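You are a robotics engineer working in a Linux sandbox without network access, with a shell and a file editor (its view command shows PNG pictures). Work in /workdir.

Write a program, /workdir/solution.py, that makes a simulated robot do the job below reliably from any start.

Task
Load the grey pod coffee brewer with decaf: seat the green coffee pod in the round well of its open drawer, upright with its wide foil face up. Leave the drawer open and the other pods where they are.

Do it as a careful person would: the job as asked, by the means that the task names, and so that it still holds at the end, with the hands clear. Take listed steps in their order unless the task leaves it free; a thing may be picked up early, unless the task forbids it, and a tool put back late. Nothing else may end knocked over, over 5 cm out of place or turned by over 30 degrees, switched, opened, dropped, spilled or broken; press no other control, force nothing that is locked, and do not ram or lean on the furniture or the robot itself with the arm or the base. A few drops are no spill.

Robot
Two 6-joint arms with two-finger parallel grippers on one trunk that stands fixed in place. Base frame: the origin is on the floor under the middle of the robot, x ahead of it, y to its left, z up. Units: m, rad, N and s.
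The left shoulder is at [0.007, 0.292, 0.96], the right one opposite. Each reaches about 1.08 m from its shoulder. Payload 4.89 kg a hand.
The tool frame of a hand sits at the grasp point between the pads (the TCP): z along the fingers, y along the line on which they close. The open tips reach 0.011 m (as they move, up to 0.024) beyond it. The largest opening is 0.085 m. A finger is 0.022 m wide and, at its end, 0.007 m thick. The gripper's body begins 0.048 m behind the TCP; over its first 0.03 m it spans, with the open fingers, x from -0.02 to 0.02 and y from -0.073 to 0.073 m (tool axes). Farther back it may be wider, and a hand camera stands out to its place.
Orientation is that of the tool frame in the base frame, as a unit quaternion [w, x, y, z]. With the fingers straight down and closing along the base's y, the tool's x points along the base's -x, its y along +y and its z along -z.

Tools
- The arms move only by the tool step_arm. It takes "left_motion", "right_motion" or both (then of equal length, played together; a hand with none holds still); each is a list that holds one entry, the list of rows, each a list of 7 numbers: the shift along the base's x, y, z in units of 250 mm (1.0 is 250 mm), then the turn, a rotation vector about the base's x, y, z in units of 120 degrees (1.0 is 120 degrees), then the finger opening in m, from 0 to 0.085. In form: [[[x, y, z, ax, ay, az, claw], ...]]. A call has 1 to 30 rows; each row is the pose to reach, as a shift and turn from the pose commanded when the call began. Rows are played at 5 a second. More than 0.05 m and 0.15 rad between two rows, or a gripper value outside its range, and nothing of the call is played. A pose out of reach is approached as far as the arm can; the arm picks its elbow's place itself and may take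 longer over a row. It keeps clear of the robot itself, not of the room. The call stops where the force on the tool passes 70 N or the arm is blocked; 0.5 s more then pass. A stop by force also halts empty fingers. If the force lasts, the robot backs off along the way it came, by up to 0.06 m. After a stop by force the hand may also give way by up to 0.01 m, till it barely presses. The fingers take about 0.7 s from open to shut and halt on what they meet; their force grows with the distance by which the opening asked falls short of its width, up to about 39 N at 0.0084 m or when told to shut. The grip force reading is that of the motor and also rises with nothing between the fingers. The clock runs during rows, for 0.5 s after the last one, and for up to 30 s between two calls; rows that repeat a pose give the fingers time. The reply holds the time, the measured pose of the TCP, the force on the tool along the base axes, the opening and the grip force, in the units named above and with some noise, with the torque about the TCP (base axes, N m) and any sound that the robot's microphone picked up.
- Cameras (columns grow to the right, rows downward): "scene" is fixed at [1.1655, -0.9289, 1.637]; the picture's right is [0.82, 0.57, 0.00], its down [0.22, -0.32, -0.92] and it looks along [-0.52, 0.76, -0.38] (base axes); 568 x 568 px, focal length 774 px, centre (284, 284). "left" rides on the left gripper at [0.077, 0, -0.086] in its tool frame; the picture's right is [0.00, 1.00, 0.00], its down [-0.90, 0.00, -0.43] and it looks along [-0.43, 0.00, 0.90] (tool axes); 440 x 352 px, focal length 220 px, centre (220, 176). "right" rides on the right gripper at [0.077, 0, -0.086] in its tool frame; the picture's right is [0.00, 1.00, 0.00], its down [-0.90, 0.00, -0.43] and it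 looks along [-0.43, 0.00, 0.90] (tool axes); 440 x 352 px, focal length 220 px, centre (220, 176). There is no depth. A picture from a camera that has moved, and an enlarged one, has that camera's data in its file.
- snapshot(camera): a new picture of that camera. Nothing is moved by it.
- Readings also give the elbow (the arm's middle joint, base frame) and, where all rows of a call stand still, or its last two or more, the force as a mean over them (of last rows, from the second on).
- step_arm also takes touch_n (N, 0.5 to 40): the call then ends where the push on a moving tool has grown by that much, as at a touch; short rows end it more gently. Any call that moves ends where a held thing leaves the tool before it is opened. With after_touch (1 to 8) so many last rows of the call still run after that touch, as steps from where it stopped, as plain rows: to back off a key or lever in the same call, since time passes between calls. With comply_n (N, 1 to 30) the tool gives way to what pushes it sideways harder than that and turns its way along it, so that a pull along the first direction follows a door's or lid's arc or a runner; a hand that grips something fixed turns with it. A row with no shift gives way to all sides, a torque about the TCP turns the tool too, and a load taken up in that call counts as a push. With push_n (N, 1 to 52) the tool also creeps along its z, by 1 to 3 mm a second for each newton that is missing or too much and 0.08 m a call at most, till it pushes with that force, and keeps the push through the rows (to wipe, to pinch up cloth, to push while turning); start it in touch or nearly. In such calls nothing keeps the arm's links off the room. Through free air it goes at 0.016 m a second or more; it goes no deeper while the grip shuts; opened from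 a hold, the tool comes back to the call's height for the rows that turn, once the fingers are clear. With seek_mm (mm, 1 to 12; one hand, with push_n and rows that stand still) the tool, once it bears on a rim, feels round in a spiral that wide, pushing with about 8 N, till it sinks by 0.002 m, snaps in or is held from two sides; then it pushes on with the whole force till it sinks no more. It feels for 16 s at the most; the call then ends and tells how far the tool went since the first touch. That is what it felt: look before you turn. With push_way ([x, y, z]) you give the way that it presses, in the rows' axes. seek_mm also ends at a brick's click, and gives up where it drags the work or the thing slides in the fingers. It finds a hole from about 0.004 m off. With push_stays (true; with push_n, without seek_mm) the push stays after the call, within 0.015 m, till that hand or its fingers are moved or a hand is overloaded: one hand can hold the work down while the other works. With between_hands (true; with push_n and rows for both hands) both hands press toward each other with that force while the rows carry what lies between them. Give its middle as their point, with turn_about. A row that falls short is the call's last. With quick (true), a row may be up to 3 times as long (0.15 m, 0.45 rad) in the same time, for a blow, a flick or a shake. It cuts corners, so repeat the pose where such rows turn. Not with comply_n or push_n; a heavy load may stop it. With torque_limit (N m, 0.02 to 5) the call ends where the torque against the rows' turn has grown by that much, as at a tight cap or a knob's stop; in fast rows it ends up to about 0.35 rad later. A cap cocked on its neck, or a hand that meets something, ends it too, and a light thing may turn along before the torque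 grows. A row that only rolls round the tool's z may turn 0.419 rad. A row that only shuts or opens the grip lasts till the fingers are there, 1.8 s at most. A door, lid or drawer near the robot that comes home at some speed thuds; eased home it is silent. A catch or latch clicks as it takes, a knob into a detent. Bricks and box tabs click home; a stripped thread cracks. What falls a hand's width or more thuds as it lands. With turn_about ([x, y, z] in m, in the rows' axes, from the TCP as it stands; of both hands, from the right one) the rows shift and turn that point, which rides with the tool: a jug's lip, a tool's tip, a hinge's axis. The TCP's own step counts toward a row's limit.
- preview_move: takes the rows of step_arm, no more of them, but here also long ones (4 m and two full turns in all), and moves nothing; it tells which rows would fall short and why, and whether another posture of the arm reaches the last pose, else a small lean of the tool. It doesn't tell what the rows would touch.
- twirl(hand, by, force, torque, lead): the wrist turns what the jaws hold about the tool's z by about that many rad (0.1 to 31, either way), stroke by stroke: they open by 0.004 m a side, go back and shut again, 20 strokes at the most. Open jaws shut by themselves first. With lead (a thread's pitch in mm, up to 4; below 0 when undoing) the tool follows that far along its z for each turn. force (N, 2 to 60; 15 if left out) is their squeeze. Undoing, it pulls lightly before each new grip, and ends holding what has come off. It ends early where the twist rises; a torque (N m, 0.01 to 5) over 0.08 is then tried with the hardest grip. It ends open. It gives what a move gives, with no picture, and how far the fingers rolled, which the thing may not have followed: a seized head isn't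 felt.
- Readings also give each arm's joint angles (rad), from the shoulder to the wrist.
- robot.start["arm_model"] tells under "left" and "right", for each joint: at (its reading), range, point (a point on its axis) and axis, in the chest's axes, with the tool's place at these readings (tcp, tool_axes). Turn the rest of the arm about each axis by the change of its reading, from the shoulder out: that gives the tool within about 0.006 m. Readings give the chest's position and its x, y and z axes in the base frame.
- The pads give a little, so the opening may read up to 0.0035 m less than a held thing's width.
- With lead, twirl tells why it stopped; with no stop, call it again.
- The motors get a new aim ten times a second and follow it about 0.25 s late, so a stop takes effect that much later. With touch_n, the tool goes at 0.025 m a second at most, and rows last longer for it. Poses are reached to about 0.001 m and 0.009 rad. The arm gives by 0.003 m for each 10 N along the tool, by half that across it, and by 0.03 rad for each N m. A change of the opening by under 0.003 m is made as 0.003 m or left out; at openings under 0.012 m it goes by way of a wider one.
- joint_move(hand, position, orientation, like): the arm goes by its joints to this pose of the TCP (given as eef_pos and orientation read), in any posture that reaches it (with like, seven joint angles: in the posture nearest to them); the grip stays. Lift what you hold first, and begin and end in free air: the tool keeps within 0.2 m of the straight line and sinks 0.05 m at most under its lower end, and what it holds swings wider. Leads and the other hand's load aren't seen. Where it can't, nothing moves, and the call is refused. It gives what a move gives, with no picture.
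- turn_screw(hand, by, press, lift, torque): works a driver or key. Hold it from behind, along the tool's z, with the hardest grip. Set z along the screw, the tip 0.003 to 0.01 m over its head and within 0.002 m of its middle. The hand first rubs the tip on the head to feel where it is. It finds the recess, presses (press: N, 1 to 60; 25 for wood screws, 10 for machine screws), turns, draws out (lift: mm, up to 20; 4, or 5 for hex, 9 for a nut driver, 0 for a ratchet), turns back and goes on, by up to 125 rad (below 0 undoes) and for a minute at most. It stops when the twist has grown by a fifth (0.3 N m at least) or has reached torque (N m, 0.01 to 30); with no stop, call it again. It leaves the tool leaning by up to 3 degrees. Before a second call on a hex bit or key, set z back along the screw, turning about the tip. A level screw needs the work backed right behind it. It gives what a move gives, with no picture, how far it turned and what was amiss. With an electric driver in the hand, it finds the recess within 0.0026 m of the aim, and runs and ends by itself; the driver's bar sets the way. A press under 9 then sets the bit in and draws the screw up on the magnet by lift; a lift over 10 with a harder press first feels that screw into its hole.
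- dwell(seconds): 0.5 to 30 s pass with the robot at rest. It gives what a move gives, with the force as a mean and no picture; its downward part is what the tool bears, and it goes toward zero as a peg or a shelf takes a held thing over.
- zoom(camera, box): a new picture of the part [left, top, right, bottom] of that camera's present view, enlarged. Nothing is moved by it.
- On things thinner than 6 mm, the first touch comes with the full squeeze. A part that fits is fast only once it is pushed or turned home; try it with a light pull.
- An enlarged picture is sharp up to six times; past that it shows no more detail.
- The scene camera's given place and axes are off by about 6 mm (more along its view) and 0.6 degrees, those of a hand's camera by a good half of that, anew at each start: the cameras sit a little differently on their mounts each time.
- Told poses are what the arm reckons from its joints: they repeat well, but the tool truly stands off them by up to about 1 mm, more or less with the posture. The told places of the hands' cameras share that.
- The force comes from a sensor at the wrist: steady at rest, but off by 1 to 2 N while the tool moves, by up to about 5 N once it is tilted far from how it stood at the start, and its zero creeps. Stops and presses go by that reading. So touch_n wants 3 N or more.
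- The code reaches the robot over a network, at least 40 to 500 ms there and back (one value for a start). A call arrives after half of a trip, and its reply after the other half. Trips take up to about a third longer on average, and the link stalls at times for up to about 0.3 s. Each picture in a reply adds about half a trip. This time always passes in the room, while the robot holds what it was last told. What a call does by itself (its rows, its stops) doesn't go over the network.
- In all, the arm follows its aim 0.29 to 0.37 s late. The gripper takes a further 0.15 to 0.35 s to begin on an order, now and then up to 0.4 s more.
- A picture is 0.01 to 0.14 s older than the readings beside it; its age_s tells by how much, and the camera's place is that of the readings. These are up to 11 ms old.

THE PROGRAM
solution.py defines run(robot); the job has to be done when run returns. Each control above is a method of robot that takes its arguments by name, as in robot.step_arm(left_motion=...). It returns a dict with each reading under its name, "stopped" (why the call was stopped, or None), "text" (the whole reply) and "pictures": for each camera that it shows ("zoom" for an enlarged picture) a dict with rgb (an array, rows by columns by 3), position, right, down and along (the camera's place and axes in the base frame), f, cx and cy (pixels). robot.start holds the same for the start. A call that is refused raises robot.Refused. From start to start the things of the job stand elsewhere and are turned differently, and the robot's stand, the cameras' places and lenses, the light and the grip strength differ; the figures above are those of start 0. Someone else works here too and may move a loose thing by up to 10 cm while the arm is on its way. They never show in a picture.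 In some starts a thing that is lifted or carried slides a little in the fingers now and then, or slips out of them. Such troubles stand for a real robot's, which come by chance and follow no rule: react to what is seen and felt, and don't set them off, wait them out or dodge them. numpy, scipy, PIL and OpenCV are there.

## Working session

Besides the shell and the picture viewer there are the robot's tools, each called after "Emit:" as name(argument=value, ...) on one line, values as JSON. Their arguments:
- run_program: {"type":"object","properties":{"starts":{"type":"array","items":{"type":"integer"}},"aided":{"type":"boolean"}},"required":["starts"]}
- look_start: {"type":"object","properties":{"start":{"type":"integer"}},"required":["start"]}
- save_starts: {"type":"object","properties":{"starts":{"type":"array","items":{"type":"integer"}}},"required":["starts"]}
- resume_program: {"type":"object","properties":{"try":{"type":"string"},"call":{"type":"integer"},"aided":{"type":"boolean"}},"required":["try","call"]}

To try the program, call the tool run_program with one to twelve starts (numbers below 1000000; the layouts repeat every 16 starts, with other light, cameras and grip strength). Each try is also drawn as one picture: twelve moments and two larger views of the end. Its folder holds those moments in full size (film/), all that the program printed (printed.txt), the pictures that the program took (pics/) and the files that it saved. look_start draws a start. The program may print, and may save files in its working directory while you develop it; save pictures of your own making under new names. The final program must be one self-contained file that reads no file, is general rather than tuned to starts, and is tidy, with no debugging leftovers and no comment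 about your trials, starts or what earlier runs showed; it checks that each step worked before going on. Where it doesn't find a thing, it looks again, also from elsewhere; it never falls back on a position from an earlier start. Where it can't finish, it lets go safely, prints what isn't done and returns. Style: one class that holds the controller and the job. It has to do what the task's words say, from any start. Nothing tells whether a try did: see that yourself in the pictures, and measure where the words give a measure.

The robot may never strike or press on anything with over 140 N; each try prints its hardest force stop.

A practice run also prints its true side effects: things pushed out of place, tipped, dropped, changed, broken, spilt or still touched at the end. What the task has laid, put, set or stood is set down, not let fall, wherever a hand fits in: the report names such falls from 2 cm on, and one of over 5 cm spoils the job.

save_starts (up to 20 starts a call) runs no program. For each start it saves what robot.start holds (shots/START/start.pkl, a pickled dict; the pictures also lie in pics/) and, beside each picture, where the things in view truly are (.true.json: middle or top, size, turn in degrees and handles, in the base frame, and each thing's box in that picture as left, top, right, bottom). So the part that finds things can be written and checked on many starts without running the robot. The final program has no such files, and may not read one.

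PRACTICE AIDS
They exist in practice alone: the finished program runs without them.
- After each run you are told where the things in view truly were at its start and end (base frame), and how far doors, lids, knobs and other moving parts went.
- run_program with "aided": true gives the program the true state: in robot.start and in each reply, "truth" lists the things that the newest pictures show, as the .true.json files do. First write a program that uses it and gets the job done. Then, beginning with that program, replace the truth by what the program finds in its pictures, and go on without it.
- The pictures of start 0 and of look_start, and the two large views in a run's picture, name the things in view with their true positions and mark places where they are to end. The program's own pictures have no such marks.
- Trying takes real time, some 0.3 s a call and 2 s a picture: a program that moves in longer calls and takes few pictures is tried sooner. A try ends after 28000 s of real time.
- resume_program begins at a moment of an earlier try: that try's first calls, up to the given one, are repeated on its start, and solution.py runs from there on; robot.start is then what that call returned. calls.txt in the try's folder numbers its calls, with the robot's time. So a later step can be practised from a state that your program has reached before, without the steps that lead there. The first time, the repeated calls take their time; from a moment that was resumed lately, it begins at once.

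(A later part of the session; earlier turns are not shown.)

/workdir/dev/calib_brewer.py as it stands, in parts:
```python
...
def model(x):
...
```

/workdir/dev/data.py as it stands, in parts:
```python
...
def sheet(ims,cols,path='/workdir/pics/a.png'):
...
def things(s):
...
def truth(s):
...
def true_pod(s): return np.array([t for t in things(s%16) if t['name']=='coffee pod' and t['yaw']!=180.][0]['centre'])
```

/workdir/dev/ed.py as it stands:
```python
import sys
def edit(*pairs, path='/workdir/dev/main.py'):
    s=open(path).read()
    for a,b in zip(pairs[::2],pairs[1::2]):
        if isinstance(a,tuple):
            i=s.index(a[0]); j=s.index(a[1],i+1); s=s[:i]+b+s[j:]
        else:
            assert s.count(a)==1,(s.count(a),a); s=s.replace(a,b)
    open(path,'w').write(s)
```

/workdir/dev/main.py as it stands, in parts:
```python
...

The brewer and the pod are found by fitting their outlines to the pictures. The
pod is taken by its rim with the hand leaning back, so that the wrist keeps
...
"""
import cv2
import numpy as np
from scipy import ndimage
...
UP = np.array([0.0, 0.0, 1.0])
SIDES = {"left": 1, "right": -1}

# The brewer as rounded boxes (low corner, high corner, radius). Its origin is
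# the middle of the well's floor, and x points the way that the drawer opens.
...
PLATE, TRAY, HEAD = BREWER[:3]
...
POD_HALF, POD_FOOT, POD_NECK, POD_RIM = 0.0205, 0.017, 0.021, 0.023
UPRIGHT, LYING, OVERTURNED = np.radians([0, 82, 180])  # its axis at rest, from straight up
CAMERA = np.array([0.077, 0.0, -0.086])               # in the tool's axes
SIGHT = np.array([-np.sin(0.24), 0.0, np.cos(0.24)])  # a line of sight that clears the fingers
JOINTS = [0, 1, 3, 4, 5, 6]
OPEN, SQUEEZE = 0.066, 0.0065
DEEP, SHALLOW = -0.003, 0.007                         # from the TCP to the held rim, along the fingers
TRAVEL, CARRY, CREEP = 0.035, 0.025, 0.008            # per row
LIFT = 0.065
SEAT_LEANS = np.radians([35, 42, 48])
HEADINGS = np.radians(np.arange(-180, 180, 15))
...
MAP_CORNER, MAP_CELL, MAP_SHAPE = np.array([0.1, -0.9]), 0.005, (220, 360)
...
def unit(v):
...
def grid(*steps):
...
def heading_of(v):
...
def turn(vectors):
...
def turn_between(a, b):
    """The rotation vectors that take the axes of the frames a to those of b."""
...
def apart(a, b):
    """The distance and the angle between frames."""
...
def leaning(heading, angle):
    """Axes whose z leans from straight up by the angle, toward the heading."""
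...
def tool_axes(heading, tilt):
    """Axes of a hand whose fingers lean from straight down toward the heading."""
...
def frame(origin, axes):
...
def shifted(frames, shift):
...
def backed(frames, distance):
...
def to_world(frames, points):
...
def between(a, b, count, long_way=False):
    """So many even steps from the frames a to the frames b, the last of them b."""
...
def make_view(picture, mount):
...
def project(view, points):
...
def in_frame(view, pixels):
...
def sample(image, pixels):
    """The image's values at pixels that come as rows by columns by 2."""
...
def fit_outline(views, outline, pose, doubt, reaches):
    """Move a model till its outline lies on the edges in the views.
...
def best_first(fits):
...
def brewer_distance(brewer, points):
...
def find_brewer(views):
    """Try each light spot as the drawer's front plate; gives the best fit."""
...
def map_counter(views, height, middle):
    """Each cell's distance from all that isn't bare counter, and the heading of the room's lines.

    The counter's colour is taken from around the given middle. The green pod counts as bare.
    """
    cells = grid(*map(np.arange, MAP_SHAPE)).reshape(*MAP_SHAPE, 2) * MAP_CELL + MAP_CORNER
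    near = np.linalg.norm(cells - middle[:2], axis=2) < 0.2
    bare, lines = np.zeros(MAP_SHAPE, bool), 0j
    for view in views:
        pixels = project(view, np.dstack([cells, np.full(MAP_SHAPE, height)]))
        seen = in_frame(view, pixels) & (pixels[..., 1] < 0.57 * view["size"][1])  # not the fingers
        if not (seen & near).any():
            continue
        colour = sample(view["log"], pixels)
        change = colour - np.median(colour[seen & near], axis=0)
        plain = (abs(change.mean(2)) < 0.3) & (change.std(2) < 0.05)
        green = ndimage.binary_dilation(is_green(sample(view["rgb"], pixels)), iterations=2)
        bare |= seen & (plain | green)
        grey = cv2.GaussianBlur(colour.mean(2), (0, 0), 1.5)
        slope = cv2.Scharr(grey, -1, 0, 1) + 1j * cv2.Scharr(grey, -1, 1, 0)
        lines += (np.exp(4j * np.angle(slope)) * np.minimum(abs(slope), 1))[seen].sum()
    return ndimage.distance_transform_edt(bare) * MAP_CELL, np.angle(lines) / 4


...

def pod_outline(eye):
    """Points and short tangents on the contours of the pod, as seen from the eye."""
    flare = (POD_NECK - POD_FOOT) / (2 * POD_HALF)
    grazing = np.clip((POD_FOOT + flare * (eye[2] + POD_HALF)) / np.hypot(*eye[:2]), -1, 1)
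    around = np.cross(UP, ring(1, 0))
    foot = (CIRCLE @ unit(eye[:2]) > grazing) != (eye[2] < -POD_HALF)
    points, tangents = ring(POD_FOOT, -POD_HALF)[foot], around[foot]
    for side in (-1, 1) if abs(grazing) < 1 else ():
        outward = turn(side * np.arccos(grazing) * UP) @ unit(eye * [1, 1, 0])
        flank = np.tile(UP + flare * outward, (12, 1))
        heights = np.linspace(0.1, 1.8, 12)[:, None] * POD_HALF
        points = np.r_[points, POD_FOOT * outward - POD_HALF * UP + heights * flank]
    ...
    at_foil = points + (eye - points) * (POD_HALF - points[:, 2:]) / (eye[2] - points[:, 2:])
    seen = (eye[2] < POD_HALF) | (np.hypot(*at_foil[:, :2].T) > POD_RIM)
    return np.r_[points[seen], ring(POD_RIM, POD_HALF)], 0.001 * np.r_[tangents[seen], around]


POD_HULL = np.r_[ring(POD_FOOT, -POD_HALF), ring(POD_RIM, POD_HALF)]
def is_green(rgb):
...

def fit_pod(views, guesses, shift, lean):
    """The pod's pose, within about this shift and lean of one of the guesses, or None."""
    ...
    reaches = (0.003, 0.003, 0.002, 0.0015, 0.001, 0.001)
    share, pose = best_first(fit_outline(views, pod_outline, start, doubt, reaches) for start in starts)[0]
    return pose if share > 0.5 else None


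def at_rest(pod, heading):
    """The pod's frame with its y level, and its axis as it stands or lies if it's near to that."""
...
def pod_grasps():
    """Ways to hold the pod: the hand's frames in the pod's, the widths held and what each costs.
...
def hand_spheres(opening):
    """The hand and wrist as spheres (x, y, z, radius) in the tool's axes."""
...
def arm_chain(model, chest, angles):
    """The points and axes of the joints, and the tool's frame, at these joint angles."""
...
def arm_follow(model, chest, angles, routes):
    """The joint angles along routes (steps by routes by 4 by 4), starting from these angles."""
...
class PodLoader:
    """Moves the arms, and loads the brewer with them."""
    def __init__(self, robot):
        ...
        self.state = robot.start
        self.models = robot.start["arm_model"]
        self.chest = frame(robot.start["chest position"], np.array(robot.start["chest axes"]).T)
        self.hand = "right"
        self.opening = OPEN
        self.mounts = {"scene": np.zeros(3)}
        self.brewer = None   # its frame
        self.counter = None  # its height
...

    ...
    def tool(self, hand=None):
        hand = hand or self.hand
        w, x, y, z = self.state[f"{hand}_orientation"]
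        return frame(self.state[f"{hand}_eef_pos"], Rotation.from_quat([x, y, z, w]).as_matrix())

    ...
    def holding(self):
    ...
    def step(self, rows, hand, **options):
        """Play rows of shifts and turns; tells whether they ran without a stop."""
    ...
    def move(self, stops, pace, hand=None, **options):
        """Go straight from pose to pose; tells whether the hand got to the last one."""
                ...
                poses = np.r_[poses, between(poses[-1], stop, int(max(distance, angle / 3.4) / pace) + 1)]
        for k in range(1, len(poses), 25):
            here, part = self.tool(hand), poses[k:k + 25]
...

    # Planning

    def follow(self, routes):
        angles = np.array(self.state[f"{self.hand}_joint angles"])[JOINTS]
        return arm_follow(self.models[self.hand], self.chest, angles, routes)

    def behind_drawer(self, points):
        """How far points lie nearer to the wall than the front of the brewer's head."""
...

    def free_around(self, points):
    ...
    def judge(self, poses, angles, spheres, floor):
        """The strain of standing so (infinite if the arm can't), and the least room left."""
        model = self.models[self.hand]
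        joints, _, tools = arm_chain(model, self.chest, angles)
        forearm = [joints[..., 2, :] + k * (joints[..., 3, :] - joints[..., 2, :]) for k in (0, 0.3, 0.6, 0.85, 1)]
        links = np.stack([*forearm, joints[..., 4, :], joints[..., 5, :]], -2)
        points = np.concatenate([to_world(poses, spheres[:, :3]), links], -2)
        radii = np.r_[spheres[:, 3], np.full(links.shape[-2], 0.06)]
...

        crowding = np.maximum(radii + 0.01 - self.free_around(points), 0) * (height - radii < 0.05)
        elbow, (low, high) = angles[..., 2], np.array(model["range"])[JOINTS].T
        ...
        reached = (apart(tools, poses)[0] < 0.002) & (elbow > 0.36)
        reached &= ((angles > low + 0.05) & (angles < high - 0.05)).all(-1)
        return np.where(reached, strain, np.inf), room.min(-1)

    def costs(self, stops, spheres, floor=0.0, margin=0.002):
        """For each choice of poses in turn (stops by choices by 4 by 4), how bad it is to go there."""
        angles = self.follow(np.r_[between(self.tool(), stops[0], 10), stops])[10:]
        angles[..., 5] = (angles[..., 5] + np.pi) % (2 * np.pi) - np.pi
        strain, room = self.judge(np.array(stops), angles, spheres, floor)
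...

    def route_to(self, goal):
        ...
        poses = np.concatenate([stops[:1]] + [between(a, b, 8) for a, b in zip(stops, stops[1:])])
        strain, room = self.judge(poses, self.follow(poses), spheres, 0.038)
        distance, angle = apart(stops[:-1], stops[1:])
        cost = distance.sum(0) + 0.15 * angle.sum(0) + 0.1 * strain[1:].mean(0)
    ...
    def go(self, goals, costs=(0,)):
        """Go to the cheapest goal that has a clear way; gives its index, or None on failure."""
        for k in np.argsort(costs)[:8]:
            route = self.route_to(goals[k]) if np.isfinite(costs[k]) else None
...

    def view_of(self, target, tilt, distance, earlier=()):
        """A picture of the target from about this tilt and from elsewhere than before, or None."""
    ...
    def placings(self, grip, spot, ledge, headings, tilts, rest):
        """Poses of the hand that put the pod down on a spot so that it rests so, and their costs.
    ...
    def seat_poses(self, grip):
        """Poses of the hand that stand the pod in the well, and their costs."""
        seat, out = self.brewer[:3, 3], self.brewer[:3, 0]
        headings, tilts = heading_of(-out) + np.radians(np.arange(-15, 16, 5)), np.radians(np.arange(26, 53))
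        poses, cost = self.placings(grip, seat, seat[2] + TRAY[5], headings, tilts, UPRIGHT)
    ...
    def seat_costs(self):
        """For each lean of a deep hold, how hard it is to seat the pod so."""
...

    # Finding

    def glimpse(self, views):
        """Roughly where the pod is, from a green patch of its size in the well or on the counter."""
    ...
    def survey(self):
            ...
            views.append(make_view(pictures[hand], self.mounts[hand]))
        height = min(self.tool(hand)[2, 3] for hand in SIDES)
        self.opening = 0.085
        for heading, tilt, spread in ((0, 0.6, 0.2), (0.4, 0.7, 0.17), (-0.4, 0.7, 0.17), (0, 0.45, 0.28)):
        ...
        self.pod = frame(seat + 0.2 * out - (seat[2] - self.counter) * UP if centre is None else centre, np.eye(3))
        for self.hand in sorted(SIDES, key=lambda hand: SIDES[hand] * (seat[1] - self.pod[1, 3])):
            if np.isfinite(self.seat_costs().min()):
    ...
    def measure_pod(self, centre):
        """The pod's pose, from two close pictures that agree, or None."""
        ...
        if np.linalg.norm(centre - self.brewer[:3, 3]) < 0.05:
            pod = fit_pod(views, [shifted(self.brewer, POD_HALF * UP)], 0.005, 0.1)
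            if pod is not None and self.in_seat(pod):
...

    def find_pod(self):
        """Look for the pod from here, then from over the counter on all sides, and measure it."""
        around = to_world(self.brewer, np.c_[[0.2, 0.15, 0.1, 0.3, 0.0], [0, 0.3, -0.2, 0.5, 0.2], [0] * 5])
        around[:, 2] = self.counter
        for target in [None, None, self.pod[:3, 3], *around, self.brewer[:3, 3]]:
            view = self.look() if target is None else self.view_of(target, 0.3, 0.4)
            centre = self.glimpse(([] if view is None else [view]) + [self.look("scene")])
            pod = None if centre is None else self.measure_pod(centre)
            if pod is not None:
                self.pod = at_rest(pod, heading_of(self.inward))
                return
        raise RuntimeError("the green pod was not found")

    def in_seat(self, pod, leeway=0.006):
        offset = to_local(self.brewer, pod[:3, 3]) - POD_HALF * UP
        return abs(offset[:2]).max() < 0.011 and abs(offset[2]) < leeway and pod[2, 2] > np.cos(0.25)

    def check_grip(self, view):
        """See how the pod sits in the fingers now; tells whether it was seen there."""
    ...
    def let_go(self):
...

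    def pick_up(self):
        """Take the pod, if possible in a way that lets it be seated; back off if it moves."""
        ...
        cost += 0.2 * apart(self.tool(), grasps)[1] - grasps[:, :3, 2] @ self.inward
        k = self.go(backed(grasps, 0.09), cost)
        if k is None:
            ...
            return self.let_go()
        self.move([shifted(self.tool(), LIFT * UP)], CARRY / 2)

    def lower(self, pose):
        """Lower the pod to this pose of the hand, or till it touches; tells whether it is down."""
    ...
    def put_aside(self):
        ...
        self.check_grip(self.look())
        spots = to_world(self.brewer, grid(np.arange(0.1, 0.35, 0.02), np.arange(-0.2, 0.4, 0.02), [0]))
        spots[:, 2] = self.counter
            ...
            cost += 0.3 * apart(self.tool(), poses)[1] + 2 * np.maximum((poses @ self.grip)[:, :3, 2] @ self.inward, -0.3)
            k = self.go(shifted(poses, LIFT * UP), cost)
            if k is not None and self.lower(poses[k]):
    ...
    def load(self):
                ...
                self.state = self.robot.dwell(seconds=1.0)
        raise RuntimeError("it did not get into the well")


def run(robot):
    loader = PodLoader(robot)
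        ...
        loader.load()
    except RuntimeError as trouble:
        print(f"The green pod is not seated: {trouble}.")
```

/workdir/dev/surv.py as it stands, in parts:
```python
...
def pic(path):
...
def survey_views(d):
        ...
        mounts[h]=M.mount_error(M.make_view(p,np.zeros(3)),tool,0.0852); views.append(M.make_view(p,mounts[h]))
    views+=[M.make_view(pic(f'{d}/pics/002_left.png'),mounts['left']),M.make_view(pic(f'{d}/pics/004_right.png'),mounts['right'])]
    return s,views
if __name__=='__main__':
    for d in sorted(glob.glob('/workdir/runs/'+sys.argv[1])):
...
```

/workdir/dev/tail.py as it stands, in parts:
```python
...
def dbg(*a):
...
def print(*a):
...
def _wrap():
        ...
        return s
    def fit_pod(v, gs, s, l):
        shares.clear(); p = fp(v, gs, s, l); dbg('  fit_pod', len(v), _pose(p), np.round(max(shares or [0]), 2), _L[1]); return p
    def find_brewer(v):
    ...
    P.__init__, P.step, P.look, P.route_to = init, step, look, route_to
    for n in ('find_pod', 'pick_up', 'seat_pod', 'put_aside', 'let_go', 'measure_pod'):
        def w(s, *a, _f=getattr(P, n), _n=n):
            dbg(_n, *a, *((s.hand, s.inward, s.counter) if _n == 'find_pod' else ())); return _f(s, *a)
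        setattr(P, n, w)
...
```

```bash
cd /workdir && ls runs/014_start20/pics | head; head -5 runs/014_start20/log.txt | cut -c1-200; head -6 runs/014_start20/calls.txt
```

```text
000_left.json
000_left.png
000_right.json
000_right.png
000_scene.json
000_scene.png
002_left.json
002_left.png
005_right.json
005_right.png
[2.8 cpu 1.1]   step l 6 [0.36  0.2   1.371] z:(hd 0 pol 146) xz -0.56 w 0.0851 g 0.0 q [ 0.4 -0.5  1.6  1.6  1.8  0.4] 
[5.2 cpu 1.1]   step r 6 [ 0.36  -0.2    1.372] z:(hd 0 pol 145) xz -0.57 w 0.0851 g 0.0 q [ 0.4 -0.5  1.6  1.7  1.8  0.4] 
[5.2 cpu 2.3] brewer 0.55 [0.687 0.116 1.182] 23.4
[9.3 cpu 2.7]   step l 6 [0.28  0.379 1.373] z:(hd -51 pol 179) xz -0.01 w 0.0851 g 0.1 q [-0.5 -0.5  1.3  0.8  1.6 -0.5] 
[9.3 cpu 2.7] find_pod right [1.    0.024 0.   ] 0.9195374792562312
1 2.8 s step_arm
2 3.0 s snapshot
3 5.2 s step_arm
4 5.3 s snapshot
5 6.9 s snapshot
6 9.3 s step_arm
```

```bash
cd /workdir && python3 - <<'EOF'
s=open('dev/surv.py').read()
s=s.replace("pic(f'{d}/pics/002_left.png')","pic(sorted(glob.glob(f'{d}/pics/*_left.png'))[1])").replace("pic(f'{d}/pics/004_right.png')","pic(sorted(glob.glob(f'{d}/pics/*_right.png'))[1])")
open('dev/surv.py','w').write(s)
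EOF
python3 dev/surv.py '014_*'; python3 - <<'EOF'
import sys,pickle,numpy as np,cv2
sys.path.insert(0,'/workdir/dev')
from data import sheet
ims=[]
for s in (0,1,2,4,7,11):
    f,l=pickle.load(open(f'/workdir/dev/map{s}.pkl','rb'))
    ims.append(cv2.cvtColor(np.clip(f[::-1,::-1]*1200+(f[::-1,::-1]>0)*50,0,255).astype(np.uint8),cv2.COLOR_GRAY2RGB))
sheet(ims,3)
EOF
```

```text
16 0.55 [-2. -1.  2.] | false 0.34 [-132. -325.   30.]
17 0.5 [ 6.  0. -5.] | false 0.34 [ 234. -351.  121.]
18 0.49 [-3.  2. -1.] | false 0.3 [ 339. -386.  101.]
20 0.56 [ 0. -2. -0.] | false 0.38 [ 203. -314.  128.]
23 0.56 [ 5.  2. -5.] | false 0.3 [ -33. -188.  164.]
27 0.45 [ 1.  3. -4.] | false 0.33 [ 359. -375.  102.]
```

View /workdir/pics/a.png

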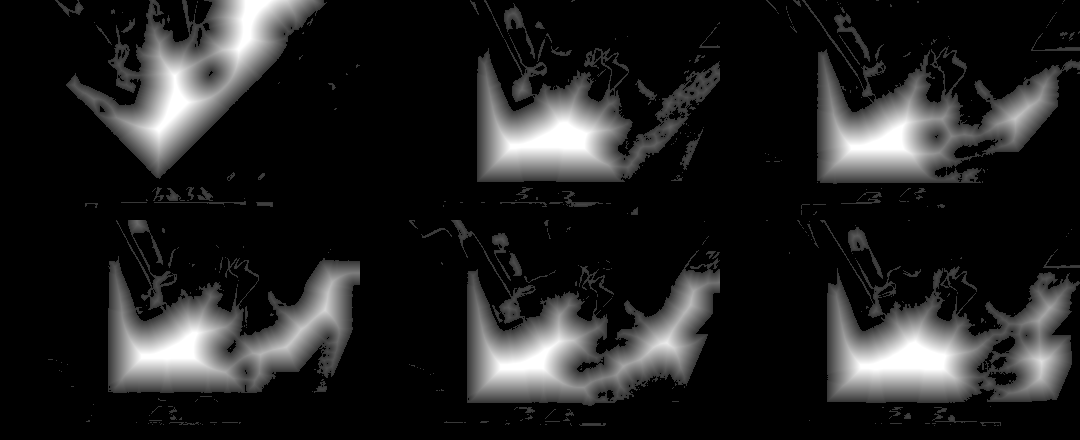

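```bash
cd /workdir && ls runs/014_start27/pics/*right.png | head -8 | tr '\n' ' '; python3 - <<'EOF'
import sys,pickle,numpy as np,cv2,glob
sys.path.insert(0,'/workdir/dev')
from data import sheet,true_pod
from surv import pic,M
ims=[]
for d,s in (('014_start27',11),('014_start20',4),('014_start18',2)):
    fs=sorted(glob.glob(f'runs/{d}/pics/*right.png'))
    ps=[pic(f) for f in fs[2:8]]
    ps=[p for p in ps if p['position'][2]<1.25][:2]
    vs=[M.make_view(p,np.zeros(3)) for p in ps]
    f,_=M.map_counter(vs,0.92,true_pod(s))
    ims+=[p['rgb'] for p in ps]
    ims.append(cv2.resize(cv2.cvtColor(np.clip(f[::-1,::-1]*1200+(f[::-1,::-1]>0)*50,0,255).astype(np.uint8),cv2.COLOR_GRAY2RGB)[50:,130:342],None,fx=2,fy=2))
sheet(ims,3)
EOF
```

```text
runs/014_start27/pics/000_right.png runs/014_start27/pics/004_right.png runs/014_start27/pics/009_right.png runs/014_start27/pics/012_right.png runs/014_start27/pics/015_right.png runs/014_start27/pics/018_right.png runs/014_start27/pics/021_right.png runs/014_start27/pics/036_right.png 
```

View /workdir/pics/a.png

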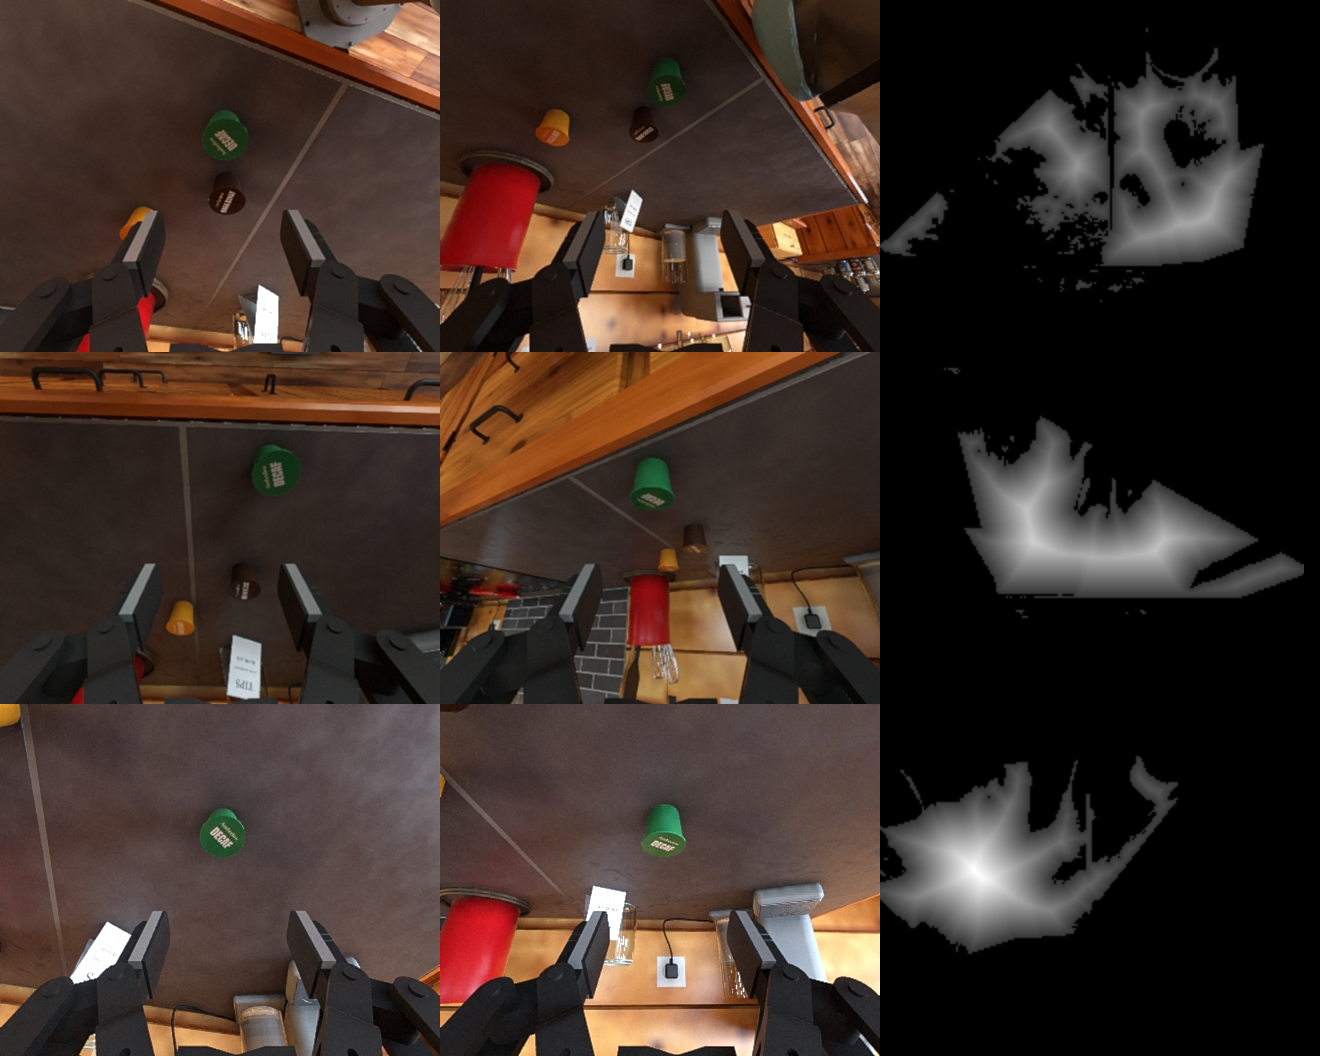

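```bash
cd /workdir && cat > dev/t5.py <<'EOF'
import sys,pickle,numpy as np,cv2,glob
sys.path.insert(0,'/workdir/dev')
from data import sheet,true_pod,truth,things
from surv import pic,M,survey_views
from main import *
def map_counter2(views, height, middle):
    cells = grid(*map(np.arange, MAP_SHAPE)).reshape(*MAP_SHAPE, 2) * MAP_CELL + MAP_CORNER
    near = np.linalg.norm(cells - middle[:2], axis=2) < 0.2
    bare = np.zeros(MAP_SHAPE, bool)
    for view in views:
        pixels = project(view, np.dstack([cells, np.full(MAP_SHAPE, height)]))
        seen = in_frame(view, pixels) & (pixels[..., 1] < 0.57 * view["size"][1])  # not the fingers
        if not (seen & near).any():
            continue
        rgb = sample(view["rgb"], pixels)
        colour, ground = np.log(rgb + 25), np.log(cv2.medianBlur(rgb.astype(np.uint8), 35) + 25.0)
        drift, mark = ground - np.median(colour[seen & near], axis=0), colour - ground
        plain = (abs(drift.mean(2)) < A) & (drift.std(2) < B) & (abs(mark.mean(2)) < C) & (mark.std(2) < D)
        green = ndimage.binary_dilation(is_green(rgb), iterations=2)
        bare |= seen & (plain | green)
    return ndimage.distance_transform_edt(ndimage.binary_closing(bare)) * MAP_CELL
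A,B,C,D=map(float,sys.argv[1:5])
ims=[]
for d in sorted(glob.glob('runs/014*')):
    s,views=survey_views(d); seat,hd=truth(s)
    f=map_counter2(views,0.92,seat-0.15*np.array([np.cos(hd),np.sin(hd),0]))
    im=cv2.cvtColor(np.clip(f*1200+(f>0)*50,0,255).astype(np.uint8),cv2.COLOR_GRAY2RGB)
    for t in things(s%16):
        if t['name'] in('coffee pod','tent card','tip jar'):
            c=((np.array(t['centre'][:2])-MAP_CORNER)/MAP_CELL).round().astype(int); cv2.circle(im,(c[1],c[0]),5,(255,0,0) if t['yaw']==180. or t['name']!='coffee pod' else (0,255,0),1)
    ims.append(cv2.resize(im[::-1,::-1][10:,80:],None,fx=1.5,fy=1.5))
sheet(ims,3)
EOF
python3 dev/t5.py 0.6 0.12 0.16 0.035
```

```text
(no output)
```

View /workdir/pics/a.png

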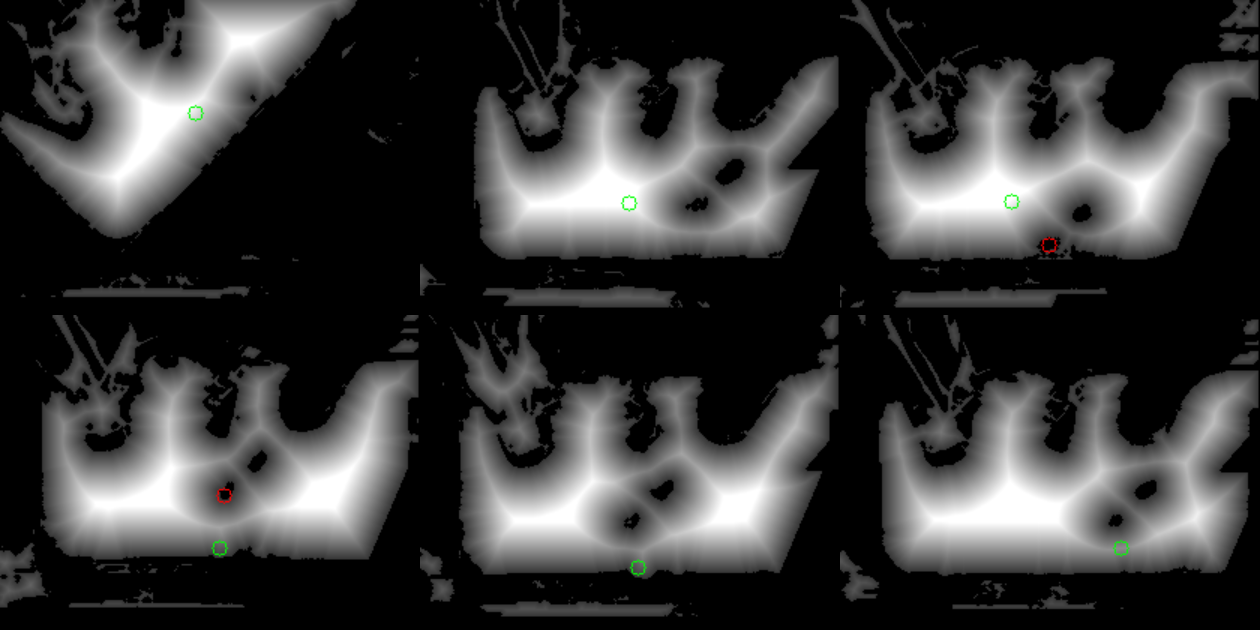

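```bash
cd /workdir && cp dev/main.py dev/main_v1.py && python3 - <<'EOF'
import sys; sys.path.insert(0,'dev')
from ed import edit
edit(
('        colour = sample(view["log"], pixels)\n','        grey = cv2.GaussianBlur(colour'),
'''        rgb = sample(view["rgb"], pixels)
        colour, ground = np.log(rgb + 25), np.log(cv2.medianBlur(rgb.astype(np.uint8), 35) + 25.0)
        drift, mark = ground - np.median(colour[seen & near], axis=0), colour - ground
        counter = (abs(drift.mean(2)) < 0.6) & (drift.std(2) < 0.12)
        plain = (abs(mark.mean(2)) < 0.16) & (mark.std(2) < 0.035)
        bare |= seen & (counter & plain | ndimage.binary_dilation(is_green(rgb), iterations=2))
''',
'distance_transform_edt(bare)','distance_transform_edt(ndimage.binary_closing(bare))',
'''def pod_outline(eye):
    """Points and short tangents on the contours of the pod, as seen from the eye."""''',
'''def pod_outline(eye, sunk):
    """Points and short tangents on the contours of the pod, less so much of its lower end."""''',
'''    seen = (eye[2] < POD_HALF) | (np.hypot(*at_foil[:, :2].T) > POD_RIM)
''','''    seen = (eye[2] < POD_HALF) | (np.hypot(*at_foil[:, :2].T) > POD_RIM)
    seen &= points[:, 2] >= sunk - POD_HALF
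''',
'def fit_pod(views, guesses, shift, lean):','def fit_pod(views, guesses, shift, lean, sunk=0.0):',
'''    share, pose = best_first(fit_outline(views, pod_outline, start, doubt, reaches) for start in starts)[0]
''','''    outline = partial(pod_outline, sunk=sunk)
    share, pose = best_first(fit_outline(views, outline, start, doubt, reaches) for start in starts)[0]
''',
'import cv2\n','from functools import partial\n\nimport cv2\n',
'SIDES = {"left": 1, "right": -1}\n','SIDES = {"left": 1, "right": -1}\nOTHER = {"left": "right", "right": "left"}\n',
'JOINTS = [0, 1, 3, 4, 5, 6]\n','JOINTS = [0, 1, 3, 4, 5, 6]\nSHOULDER_REACH = 0.168                                # farther ahead, its housing may meet the counter\n',
'''        self.hand = "right"
''','''        self.height = min(self.tool(hand)[2, 3] for hand in SIDES)  # where the hands wait
        self.hand = "right"
''',
('        for k in range(1, len(poses), 25):','    # Planning'),
'''        held = self.holding()
        for k in range(1, len(poses), 25):
            here, part = self.tool(hand), poses[k:k + 25]
            rows = np.c_[(part[:, :3, 3] - here[:3, 3]) / 0.25, turn_between(here, part) / np.radians(120)]
            ran = self.step(rows, hand, **options)
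            distance, angle = apart(self.tool(hand), part[-1])
            if not ran or distance > 0.006 or angle > 0.04:
                if not options and self.holding() == held:
                    self.failed.append(stops[-1])
                return False
        return True

''',
('    def follow(self, routes):','    def behind_drawer'),'',
'np.maximum(radii + 0.01 - self.free_around(points), 0)','np.maximum(radii + 0.02 - self.free_around(points), 0)',
'''        reached &= ((angles > low + 0.05) & (angles < high - 0.05)).all(-1)
''','''        reached &= ((angles > low + 0.05) & (angles < high - 0.05)).all(-1)
        reached &= joints[..., 1, 0] - self.chest[0, 3] < SHOULDER_REACH
''',
'''        angles = self.follow(np.r_[between(self.tool(), stops[0], 10), stops])[10:]
''','''        model = self.models[self.hand]
        home = np.array(model["at"])[JOINTS]
        lead = between(arm_chain(model, self.chest, home)[2], stops[0], 8)
        angles = arm_follow(model, self.chest, home, np.r_[lead, stops])[len(lead):]
''',
'''        strain, room = self.judge(poses, self.follow(poses), spheres, 0.038)
''','''        now = np.array(self.state[f"{self.hand}_joint angles"])[JOINTS]
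        angles = arm_follow(self.models[self.hand], self.chest, now, poses)
        strain, room = self.judge(poses, angles, spheres, 0.038)
''',
('        for k in np.argsort(costs)[:8]:','    def view_of'),
'''        for k in np.argsort(costs)[:20]:
            route = self.route_to(goals[k]) if np.isfinite(costs[k]) else None
            if route is not None:
                return k if self.move(route, TRAVEL) else None
        return None

    def park(self):
        self.go([frame([0.28, 0.38 * SIDES[self.hand], self.height], tool_axes(0, 0))])

    def change_hands(self):
        self.park()
        self.hand = OTHER[self.hand]

''',
('    # Finding\n','    def glimpse'),
'''    def grasp_costs(self):
        """For each way to hold the pod where it is, how hard it is to take it so and to go on."""
        holds, _, cost = pod_grasps()
        direct = np.repeat(self.seat_costs(), len(HEADINGS))
        cost[:len(direct)] = np.minimum(direct, cost[:len(direct)])
        grasps = self.pod @ holds
        coming = self.costs([backed(grasps, 0.09), backed(grasps, 0.04), grasps], hand_spheres(OPEN))
        leaving = self.costs([grasps, shifted(grasps, LIFT * UP)], hand_spheres(2 * POD_RIM))
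        return cost + np.maximum(coming, leaving) - grasps[:, :3, 2] @ self.inward

    def handy_spot(self):
        """A spot of open counter before the brewer that the hand gets to from many sides."""
        spots = to_world(self.brewer, grid(np.arange(0.1, 0.4, 0.03), np.arange(-0.2, 0.3, 0.03), [0]))
        spots[:, 2] = self.counter
        room = np.minimum(self.free_around(spots), 0.13)
        spots = spots[room > room.max() - 0.02]
        hands = frame(spots[:, None] + 2 * POD_HALF * UP, tool_axes(HEADINGS[::3], SEAT_LEANS[1]))
        effort = np.minimum(self.costs([hands.reshape(-1, 4, 4)], hand_spheres(OPEN)), 3)
        effort = effort.reshape(len(spots), -1).mean(1)
        return spots[(effort + 2 * np.linalg.norm(spots - self.tool()[:3, 3], axis=1)).argmin()]

    # Finding

''',
('        height = min(self.tool(hand)[2, 3] for hand in SIDES)\n        self.opening','        seat, out = self.brewer[:3, 3], self.brewer[:3, 0]\n        self.counter'),
'''        self.opening, fits = 0.085, []
        for heading, tilt, spread in ((0, 0.6, 0.2), (0.4, 0.7, 0.17), (-0.4, 0.7, 0.17), (0, 0.45, 0.28)):
            for hand, side in SIDES.items():
                self.move([frame([0.36, side * spread, self.height], tool_axes(heading, tilt))], TRAVEL, hand)
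                views.append(self.look(hand))
            fits.append(find_brewer(views[-2:]))
            if fits[-1][0] > 0.5:
                break
        share, brewer = best_first(fits)[0]
        if share < 0.4:
            raise RuntimeError("the brewer was not found")
        self.brewer = brewer
''',
('        for self.hand in sorted(SIDES, key','        self.opening = OPEN\n\n    def measure_pod'),
'''        self.hand = "left" if self.pod[1, 3] < seat[1] else "right"
        self.change_hands()
''',
'''[shifted(self.brewer, POD_HALF * UP)], 0.005, 0.1)''','''[shifted(self.brewer, POD_HALF * UP)], 0.005, 0.1, TRAY[5])''',
('    def find_pod','    def in_seat'),
'''    def find_pod(self):
        """Look for the pod from here, then from all over the counter and with either hand."""
        around = to_world(self.brewer, np.c_[[0.2, 0.15, 0.1, 0.3, 0.0], [0, 0.3, -0.2, 0.5, 0.2], [0] * 5])
        around[:, 2] = self.counter
        for _ in SIDES:
            for target in [None, None, self.pod[:3, 3], *around, self.brewer[:3, 3]]:
                view = self.look() if target is None else self.view_of(target, 0.3, 0.4)
                centre = self.glimpse(([] if view is None else [view]) + [self.look("scene")])
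                pod = None if centre is None else self.measure_pod(centre)
                if pod is not None:
                    self.pod = at_rest(pod, heading_of(self.inward))
                    lowest = to_world(self.pod, POD_HULL)[:, 2].min()
                    self.counter = lowest if abs(lowest - self.counter) < 0.01 else self.counter
                    return
            self.change_hands()
        raise RuntimeError("it was not found")

''',
('    def pick_up(self):','        k = self.go(backed(grasps, 0.09), cost)'),
'''    def choose_hand(self):
        """Change hands if the other one gets on much better with the pod; gives its grasp costs."""
        working, costs = self.hand, {}
        for self.hand in (OTHER[working], working):
            costs[self.hand] = self.grasp_costs()
        if costs[OTHER[working]].min() + 2.5 < costs[working].min():
            self.change_hands()
        return costs[self.hand]

    def pick_up(self):
        """Take the pod, if possible in a way that lets it be seated; back off if it moves."""
        holds, widths, _ = pod_grasps()
        grasps, cost = self.pod @ holds, self.choose_hand()
        cost += 0.2 * apart(self.tool(), grasps)[1]
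''',
'self.move([shifted(self.tool(), LIFT * UP)], CARRY / 2)','self.move([shifted(self.tool(), LIFT * UP)], CARRY)',
('        spots = to_world(self.brewer, grid(np.arange(0.1, 0.35, 0.02)','            k = self.go(shifted(poses, LIFT * UP), cost)'),
'''        spot, tilts = self.handy_spot(), np.radians(np.arange(-56, 57, 4))
        for rest in (UPRIGHT, LYING):
            poses, cost = self.placings(self.grip, spot, self.counter, HEADINGS, tilts, rest)
            cost += 0.3 * apart(self.tool(), poses)[1]
            if rest == LYING:
                from_foil = tool_axes(heading_of(-(poses @ self.grip)[:, :3, 2]), SEAT_LEANS[0])
                cost += np.minimum(self.costs([frame(spot + 2 * POD_HALF * UP, from_foil)], hand_spheres(OPEN)), 6)
''',
('def run(robot):','    except RuntimeError'),
'''    def withdraw(self):
        """Set down whatever is still held, and take the hand out of the way."""
        if self.holding():
            self.lower(shifted(self.tool(), (self.counter - self.tool()[2, 3]) * UP))
            self.let_go()
        if self.brewer is not None:
            self.park()


def run(robot):
    loader = PodLoader(robot)
    try:
        loader.load()
''',
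'''        print(f"The green pod is not seated: {trouble}.")''','''        print(f"The green pod is not seated: {trouble}.")
    loader.withdraw()''',
'''into the well")


    def withdraw''','''into the well")

    def withdraw''',
)
s=open('dev/tail.py').read()
s=s.replace("def fit_pod(v, gs, s, l):\n        shares.clear(); p = fp(v, gs, s, l)","def fit_pod(v, gs, s, l, *a):\n        shares.clear(); p = fp(v, gs, s, l, *a)")
s=s.replace("'let_go', 'measure_pod'):","'let_go', 'measure_pod', 'change_hands'):")
s=s.replace("            dbg(_n, *a,","            if _n == 'change_hands': import pickle; pickle.dump((s.free, s.inward), open('map.pkl', 'wb'))\n            dbg(_n, *a,")
open('dev/tail.py','w').write(s)
EOF
python3 -m pyflakes dev/main.py 2>/dev/null; python3 dev/surv.py '014_*' >/dev/null
cat > dev/sim.py <<'EOF'
"""kinematic offline test of the planner with perfect perception"""
import sys,pickle,copy,time,numpy as np,os
sys.path.insert(0,'/workdir/dev')
import main as M
from main import *
from data import truth,true_pod
class Fake:
    class Refused(Exception): pass
    def __init__(s,lay,pod,verbose=False):
        s.start=pickle.load(open(f'/workdir/shots/{lay}/start.pkl','rb')); s.st=dict(s.start); s.lay=lay
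        s.chest=frame(s.start['chest position'],np.array(s.start['chest axes']).T); s.mod=s.start['arm_model']
        s.q={h:np.array(s.mod[h]['at'])[JOINTS] for h in SIDES}; s.pod=pod; s.held=None; s.t=0; s.notes=[]; s.v=verbose; s.ht=0; s.picks=0
        seat,hd=truth(lay); s.brewer=frame(seat,leaning(hd+np.pi,0)); s.minroom=1; s.maxelbow=0; s.minpan=9
        for h in SIDES: s.read(h,0.085)
    def tool(s,h): return arm_chain(s.mod[h],s.chest,s.q[h])[2]
    def read(s,h,w):
        T=s.tool(h); x,y,z,ww=Rotation.from_matrix(T[:3,:3]).as_quat(); q=np.zeros(7); q[JOINTS]=s.q[h]
        s.st.update({h+'_eef_pos':T[:3,3],h+'_orientation':[ww,x,y,z],h+'_width':w,h+'_joint angles':q,'stopped':None,'t':s.t}); return dict(s.st)
    def dwell(s,seconds): s.t+=seconds; return dict(s.st)
    def step_arm(s,touch_n=None,**k):
        (key,(rows,)),=k.items(); h=key.split('_')[0]; T0=s.tool(h); rows=np.array(rows); op=rows[-1,6]; lo,hi=np.array(s.mod[h]['range'])[JOINTS].T
        if s.held is None and op<0.05: s.held=(h,np.linalg.inv(T0)@s.pod); s.picks+=1
        elif s.held and s.held[0]==h and op>0.05:
            s.held=None; ax=s.pod[:3,2]; l=np.arccos(np.clip(ax[2],-1,1)); l=min((UPRIGHT,LYING,OVERTURNED),key=lambda r:abs(r-l))
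            p=frame(s.pod[:3,3],leaning(heading_of(ax),l)); fl=1.182 if p[2,3]>1.1 else .92
            s.pod=shifted(p,(fl-to_world(p,POD_HULL)[:,2].min())*UP)
        for r in rows:
            G=frame(T0[:3,3]+.25*r[:3],turn(r[3:6]*np.radians(120))@T0[:3,:3])
            q=arm_follow(s.mod[h],s.chest,s.q[h],np.array([[G],[G]]))[-1,0]
            if apart(arm_chain(s.mod[h],s.chest,q)[2],G)[0]>.002 or (q<lo).any() or (q>hi).any(): s.notes.append('unreach'); break
            if abs(q-s.q[h]).max()>.6: s.notes.append('jump')
            s.q[h]=q; s.t+=.2; s.maxelbow=max(s.maxelbow,q[2]); s.minpan=min(s.minpan,q[0])
            sp=hand_spheres(.046 if s.held else op); P=to_world(G,sp[:,:3])
            s.minroom=min(s.minroom,(np.minimum(P[:,2]-.92,brewer_distance(s.brewer,P))-sp[:,3]).min())
            if s.held and s.held[0]==h:
                s.pod=G@s.held[1]; s.ht+=.2
                if touch_n and to_world(s.pod,POD_HULL)[:,2].min()<.92: break
        s.t+=1; s.ht+=bool(s.held)
        if s.v: print('   ',h[0],len(rows),s.tool(h)[:3,3].round(3),np.degrees([heading_of(s.tool(h)[:3,2]),np.arccos(-s.tool(h)[2,2])]).round(),s.q[h].round(1),'HELD' if s.held else '')
        return s.read(h,.044 if s.held and s.held[0]==h else op)
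def trial(lay,pod,verbose=False,hand=None):
    R=Fake(lay,pod,verbose); free,lines=pickle.load(open(f'/workdir/dev/map{lay}.pkl','rb'))
    def sees(v):
        c=R.pod[:3,3]; line=c+np.linspace(.1,1,40)[:,None]*(v['eye']-c)
        return in_frame(v,project(v,c)) and (c[2]>1.1 or brewer_distance(R.brewer,line).min()>0)
    class L(PodLoader):
        def look(s,camera=None):
            camera=camera or s.hand
            if camera=='scene': return make_view({**R.start['pictures']['scene'],'rgb':np.zeros((568,568,3))[:8,:8]},np.zeros(3))|dict(size=np.array([568,568]))
            T=R.tool(camera); A=T[:3,:3]@unit(np.array([[0,1,0],[-.9,0,-.43],[-.43,0,.9]])).T
            return dict(eye=to_world(T,CAMERA)[0],axes=A,f=220,middle=np.array([220,176]),size=np.array([440,300]))
        def glimpse(s,views): return R.pod[:3,3] if any(sees(v) for v in views) else None
        def route_to(s,g):
            r=super().route_to(g)
            if r is None: R.notes.append('nr')
            return r
        def change_hands(s): R.notes.append('ch') if R.t>12 else 0; super().change_hands()
        def put_aside(s): super().put_aside(); R.notes.append('put%d'%np.degrees(np.arccos(np.clip(R.pod[2,2],-1,1))).round())
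    M.mount_error=lambda *a:np.zeros(3); M.find_brewer=lambda v:(.6,R.brewer); M.map_counter=lambda *a:(free,lines)
    M.fit_pod=lambda v,*a:R.pod.copy() if all(sees(x) for x in v) else None; M.fit_outline=lambda v,o,p,*a:(.6,p)
    M.print=lambda t:R.notes.append('OK' if 'foil up' in t else t); M.PodLoader=L
    c=time.process_time(); M.run(R); M.PodLoader=L.__mro__[1]
    return R,time.process_time()-c
def rest(xy,hd,l):
    p=frame([*xy,0],leaning(hd,l)); return shifted(p,(.92-to_world(p,POD_HULL)[:,2].min())*UP)
def short(n):
    out=[]
    for x in n:
        if out and out[-1][0]==x: out[-1][1]+=1
        else: out.append([x,1])
    return ' '.join(x[:22]+(f'*{k}' if k>1 else '') for x,k in out)[:150]
if __name__=='__main__':
    mode,n,seed=sys.argv[1],int(sys.argv[2]),int(sys.argv[3]); rng=np.random.default_rng(seed); ok=0; T=[]
    lays=[l for l in range(16) if os.path.exists(f'/workdir/dev/map{l}.pkl')]
    for i in range(n):
        lay=int(rng.choice(lays)); free,_=pickle.load(open(f'/workdir/dev/map{lay}.pkl','rb')); seat,hd=truth(lay)
        while True:
            a=rng.uniform(0,7); d=np.array([np.cos(a),np.sin(a)])
            xy=true_pod(lay)[:2]+d*rng.uniform(0,.1) if mode=='moved' else seat[:2]-.15*np.array([np.cos(hd),np.sin(hd)])+d*.35*rng.uniform()**.7
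            c=((xy-MAP_CORNER)/MAP_CELL).astype(int)
            if c.min()>0 and free[c[0],c[1]]>.025 and brewer_distance(frame(seat,leaning(hd+np.pi,0)),np.r_[xy,.94])>.025: break
        l=UPRIGHT if mode=='moved' else rng.choice([UPRIGHT,LYING,LYING,OVERTURNED]); h=rng.uniform(-3.14,3.14)
        R,cpu=trial(lay,rest(xy,h,l)); good='OK' in R.notes; ok+=good; T.append((R.t,cpu,R.ht))
        if not good or R.picks>{UPRIGHT:1,LYING:2,OVERTURNED:3}[l] or set(R.notes)&{'unreach','jump','ch'} or R.minroom<0:
            print(lay,xy.round(3),round(h,2),int(np.degrees(l)),f't{R.t:.0f} room{R.minroom*1e3:.0f} elb{R.maxelbow:.1f} pan{R.minpan:.1f}',short(R.notes),flush=True)
    print(ok,'/',n,'t,cpu,held',np.mean(T,0).round(1))
EOF
(OMP_NUM_THREADS=1 python3 dev/sim.py moved 40 0 > /tmp/a.txt 2>&1 & OMP_NUM_THREADS=1 python3 dev/sim.py fall 40 0 > /tmp/b.txt 2>&1; wait); cat /tmp/a.txt /tmp/b.txt
```

```text
40 / 40 t,cpu,held [47.5  2.7 16.2]
7 [0.622 0.049] 0.77 82 t116 room1 elb2.2 pan-0.5 put82*2 put0 OK
0 [0.859 0.078] 2.85 82 t104 room-0 elb2.1 pan-0.5 nr*20 put82 put0 OK
1 [ 0.632 -0.128] 1.47 82 t359 room2 elb2.4 pan-0.5 put82*16 The green pod is not s
7 [0.573 0.073] 1.44 82 t101 room1 elb2.3 pan-0.5 put82 ch put0 OK
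4 [0.584 0.064] 1.46 82 t82 room1 elb2.2 pan-0.5 ch nr*11 put0 nr*10 OK
2 [ 0.389 -0.217] -0.82 180 t377 room1 elb2.3 pan-0.5 put82*16 The green pod is not s
0 [0.705 0.041] 2.03 82 t96 room1 elb2.1 pan-0.5 put82 put0 OK
7 [0.51  0.049] -0.85 82 t94 room1 elb2.0 pan-0.5 nr put82 put0 OK
4 [ 0.479 -0.033] 0.16 82 t358 room2 elb2.3 pan-0.5 put82*16 The green pod is not s
2 [0.547 0.338] 0.64 82 t91 room1 elb2.3 pan-0.5 put82 put0 OK
37 / 40 t,cpu,held [101.9   7.9  35.9]
```

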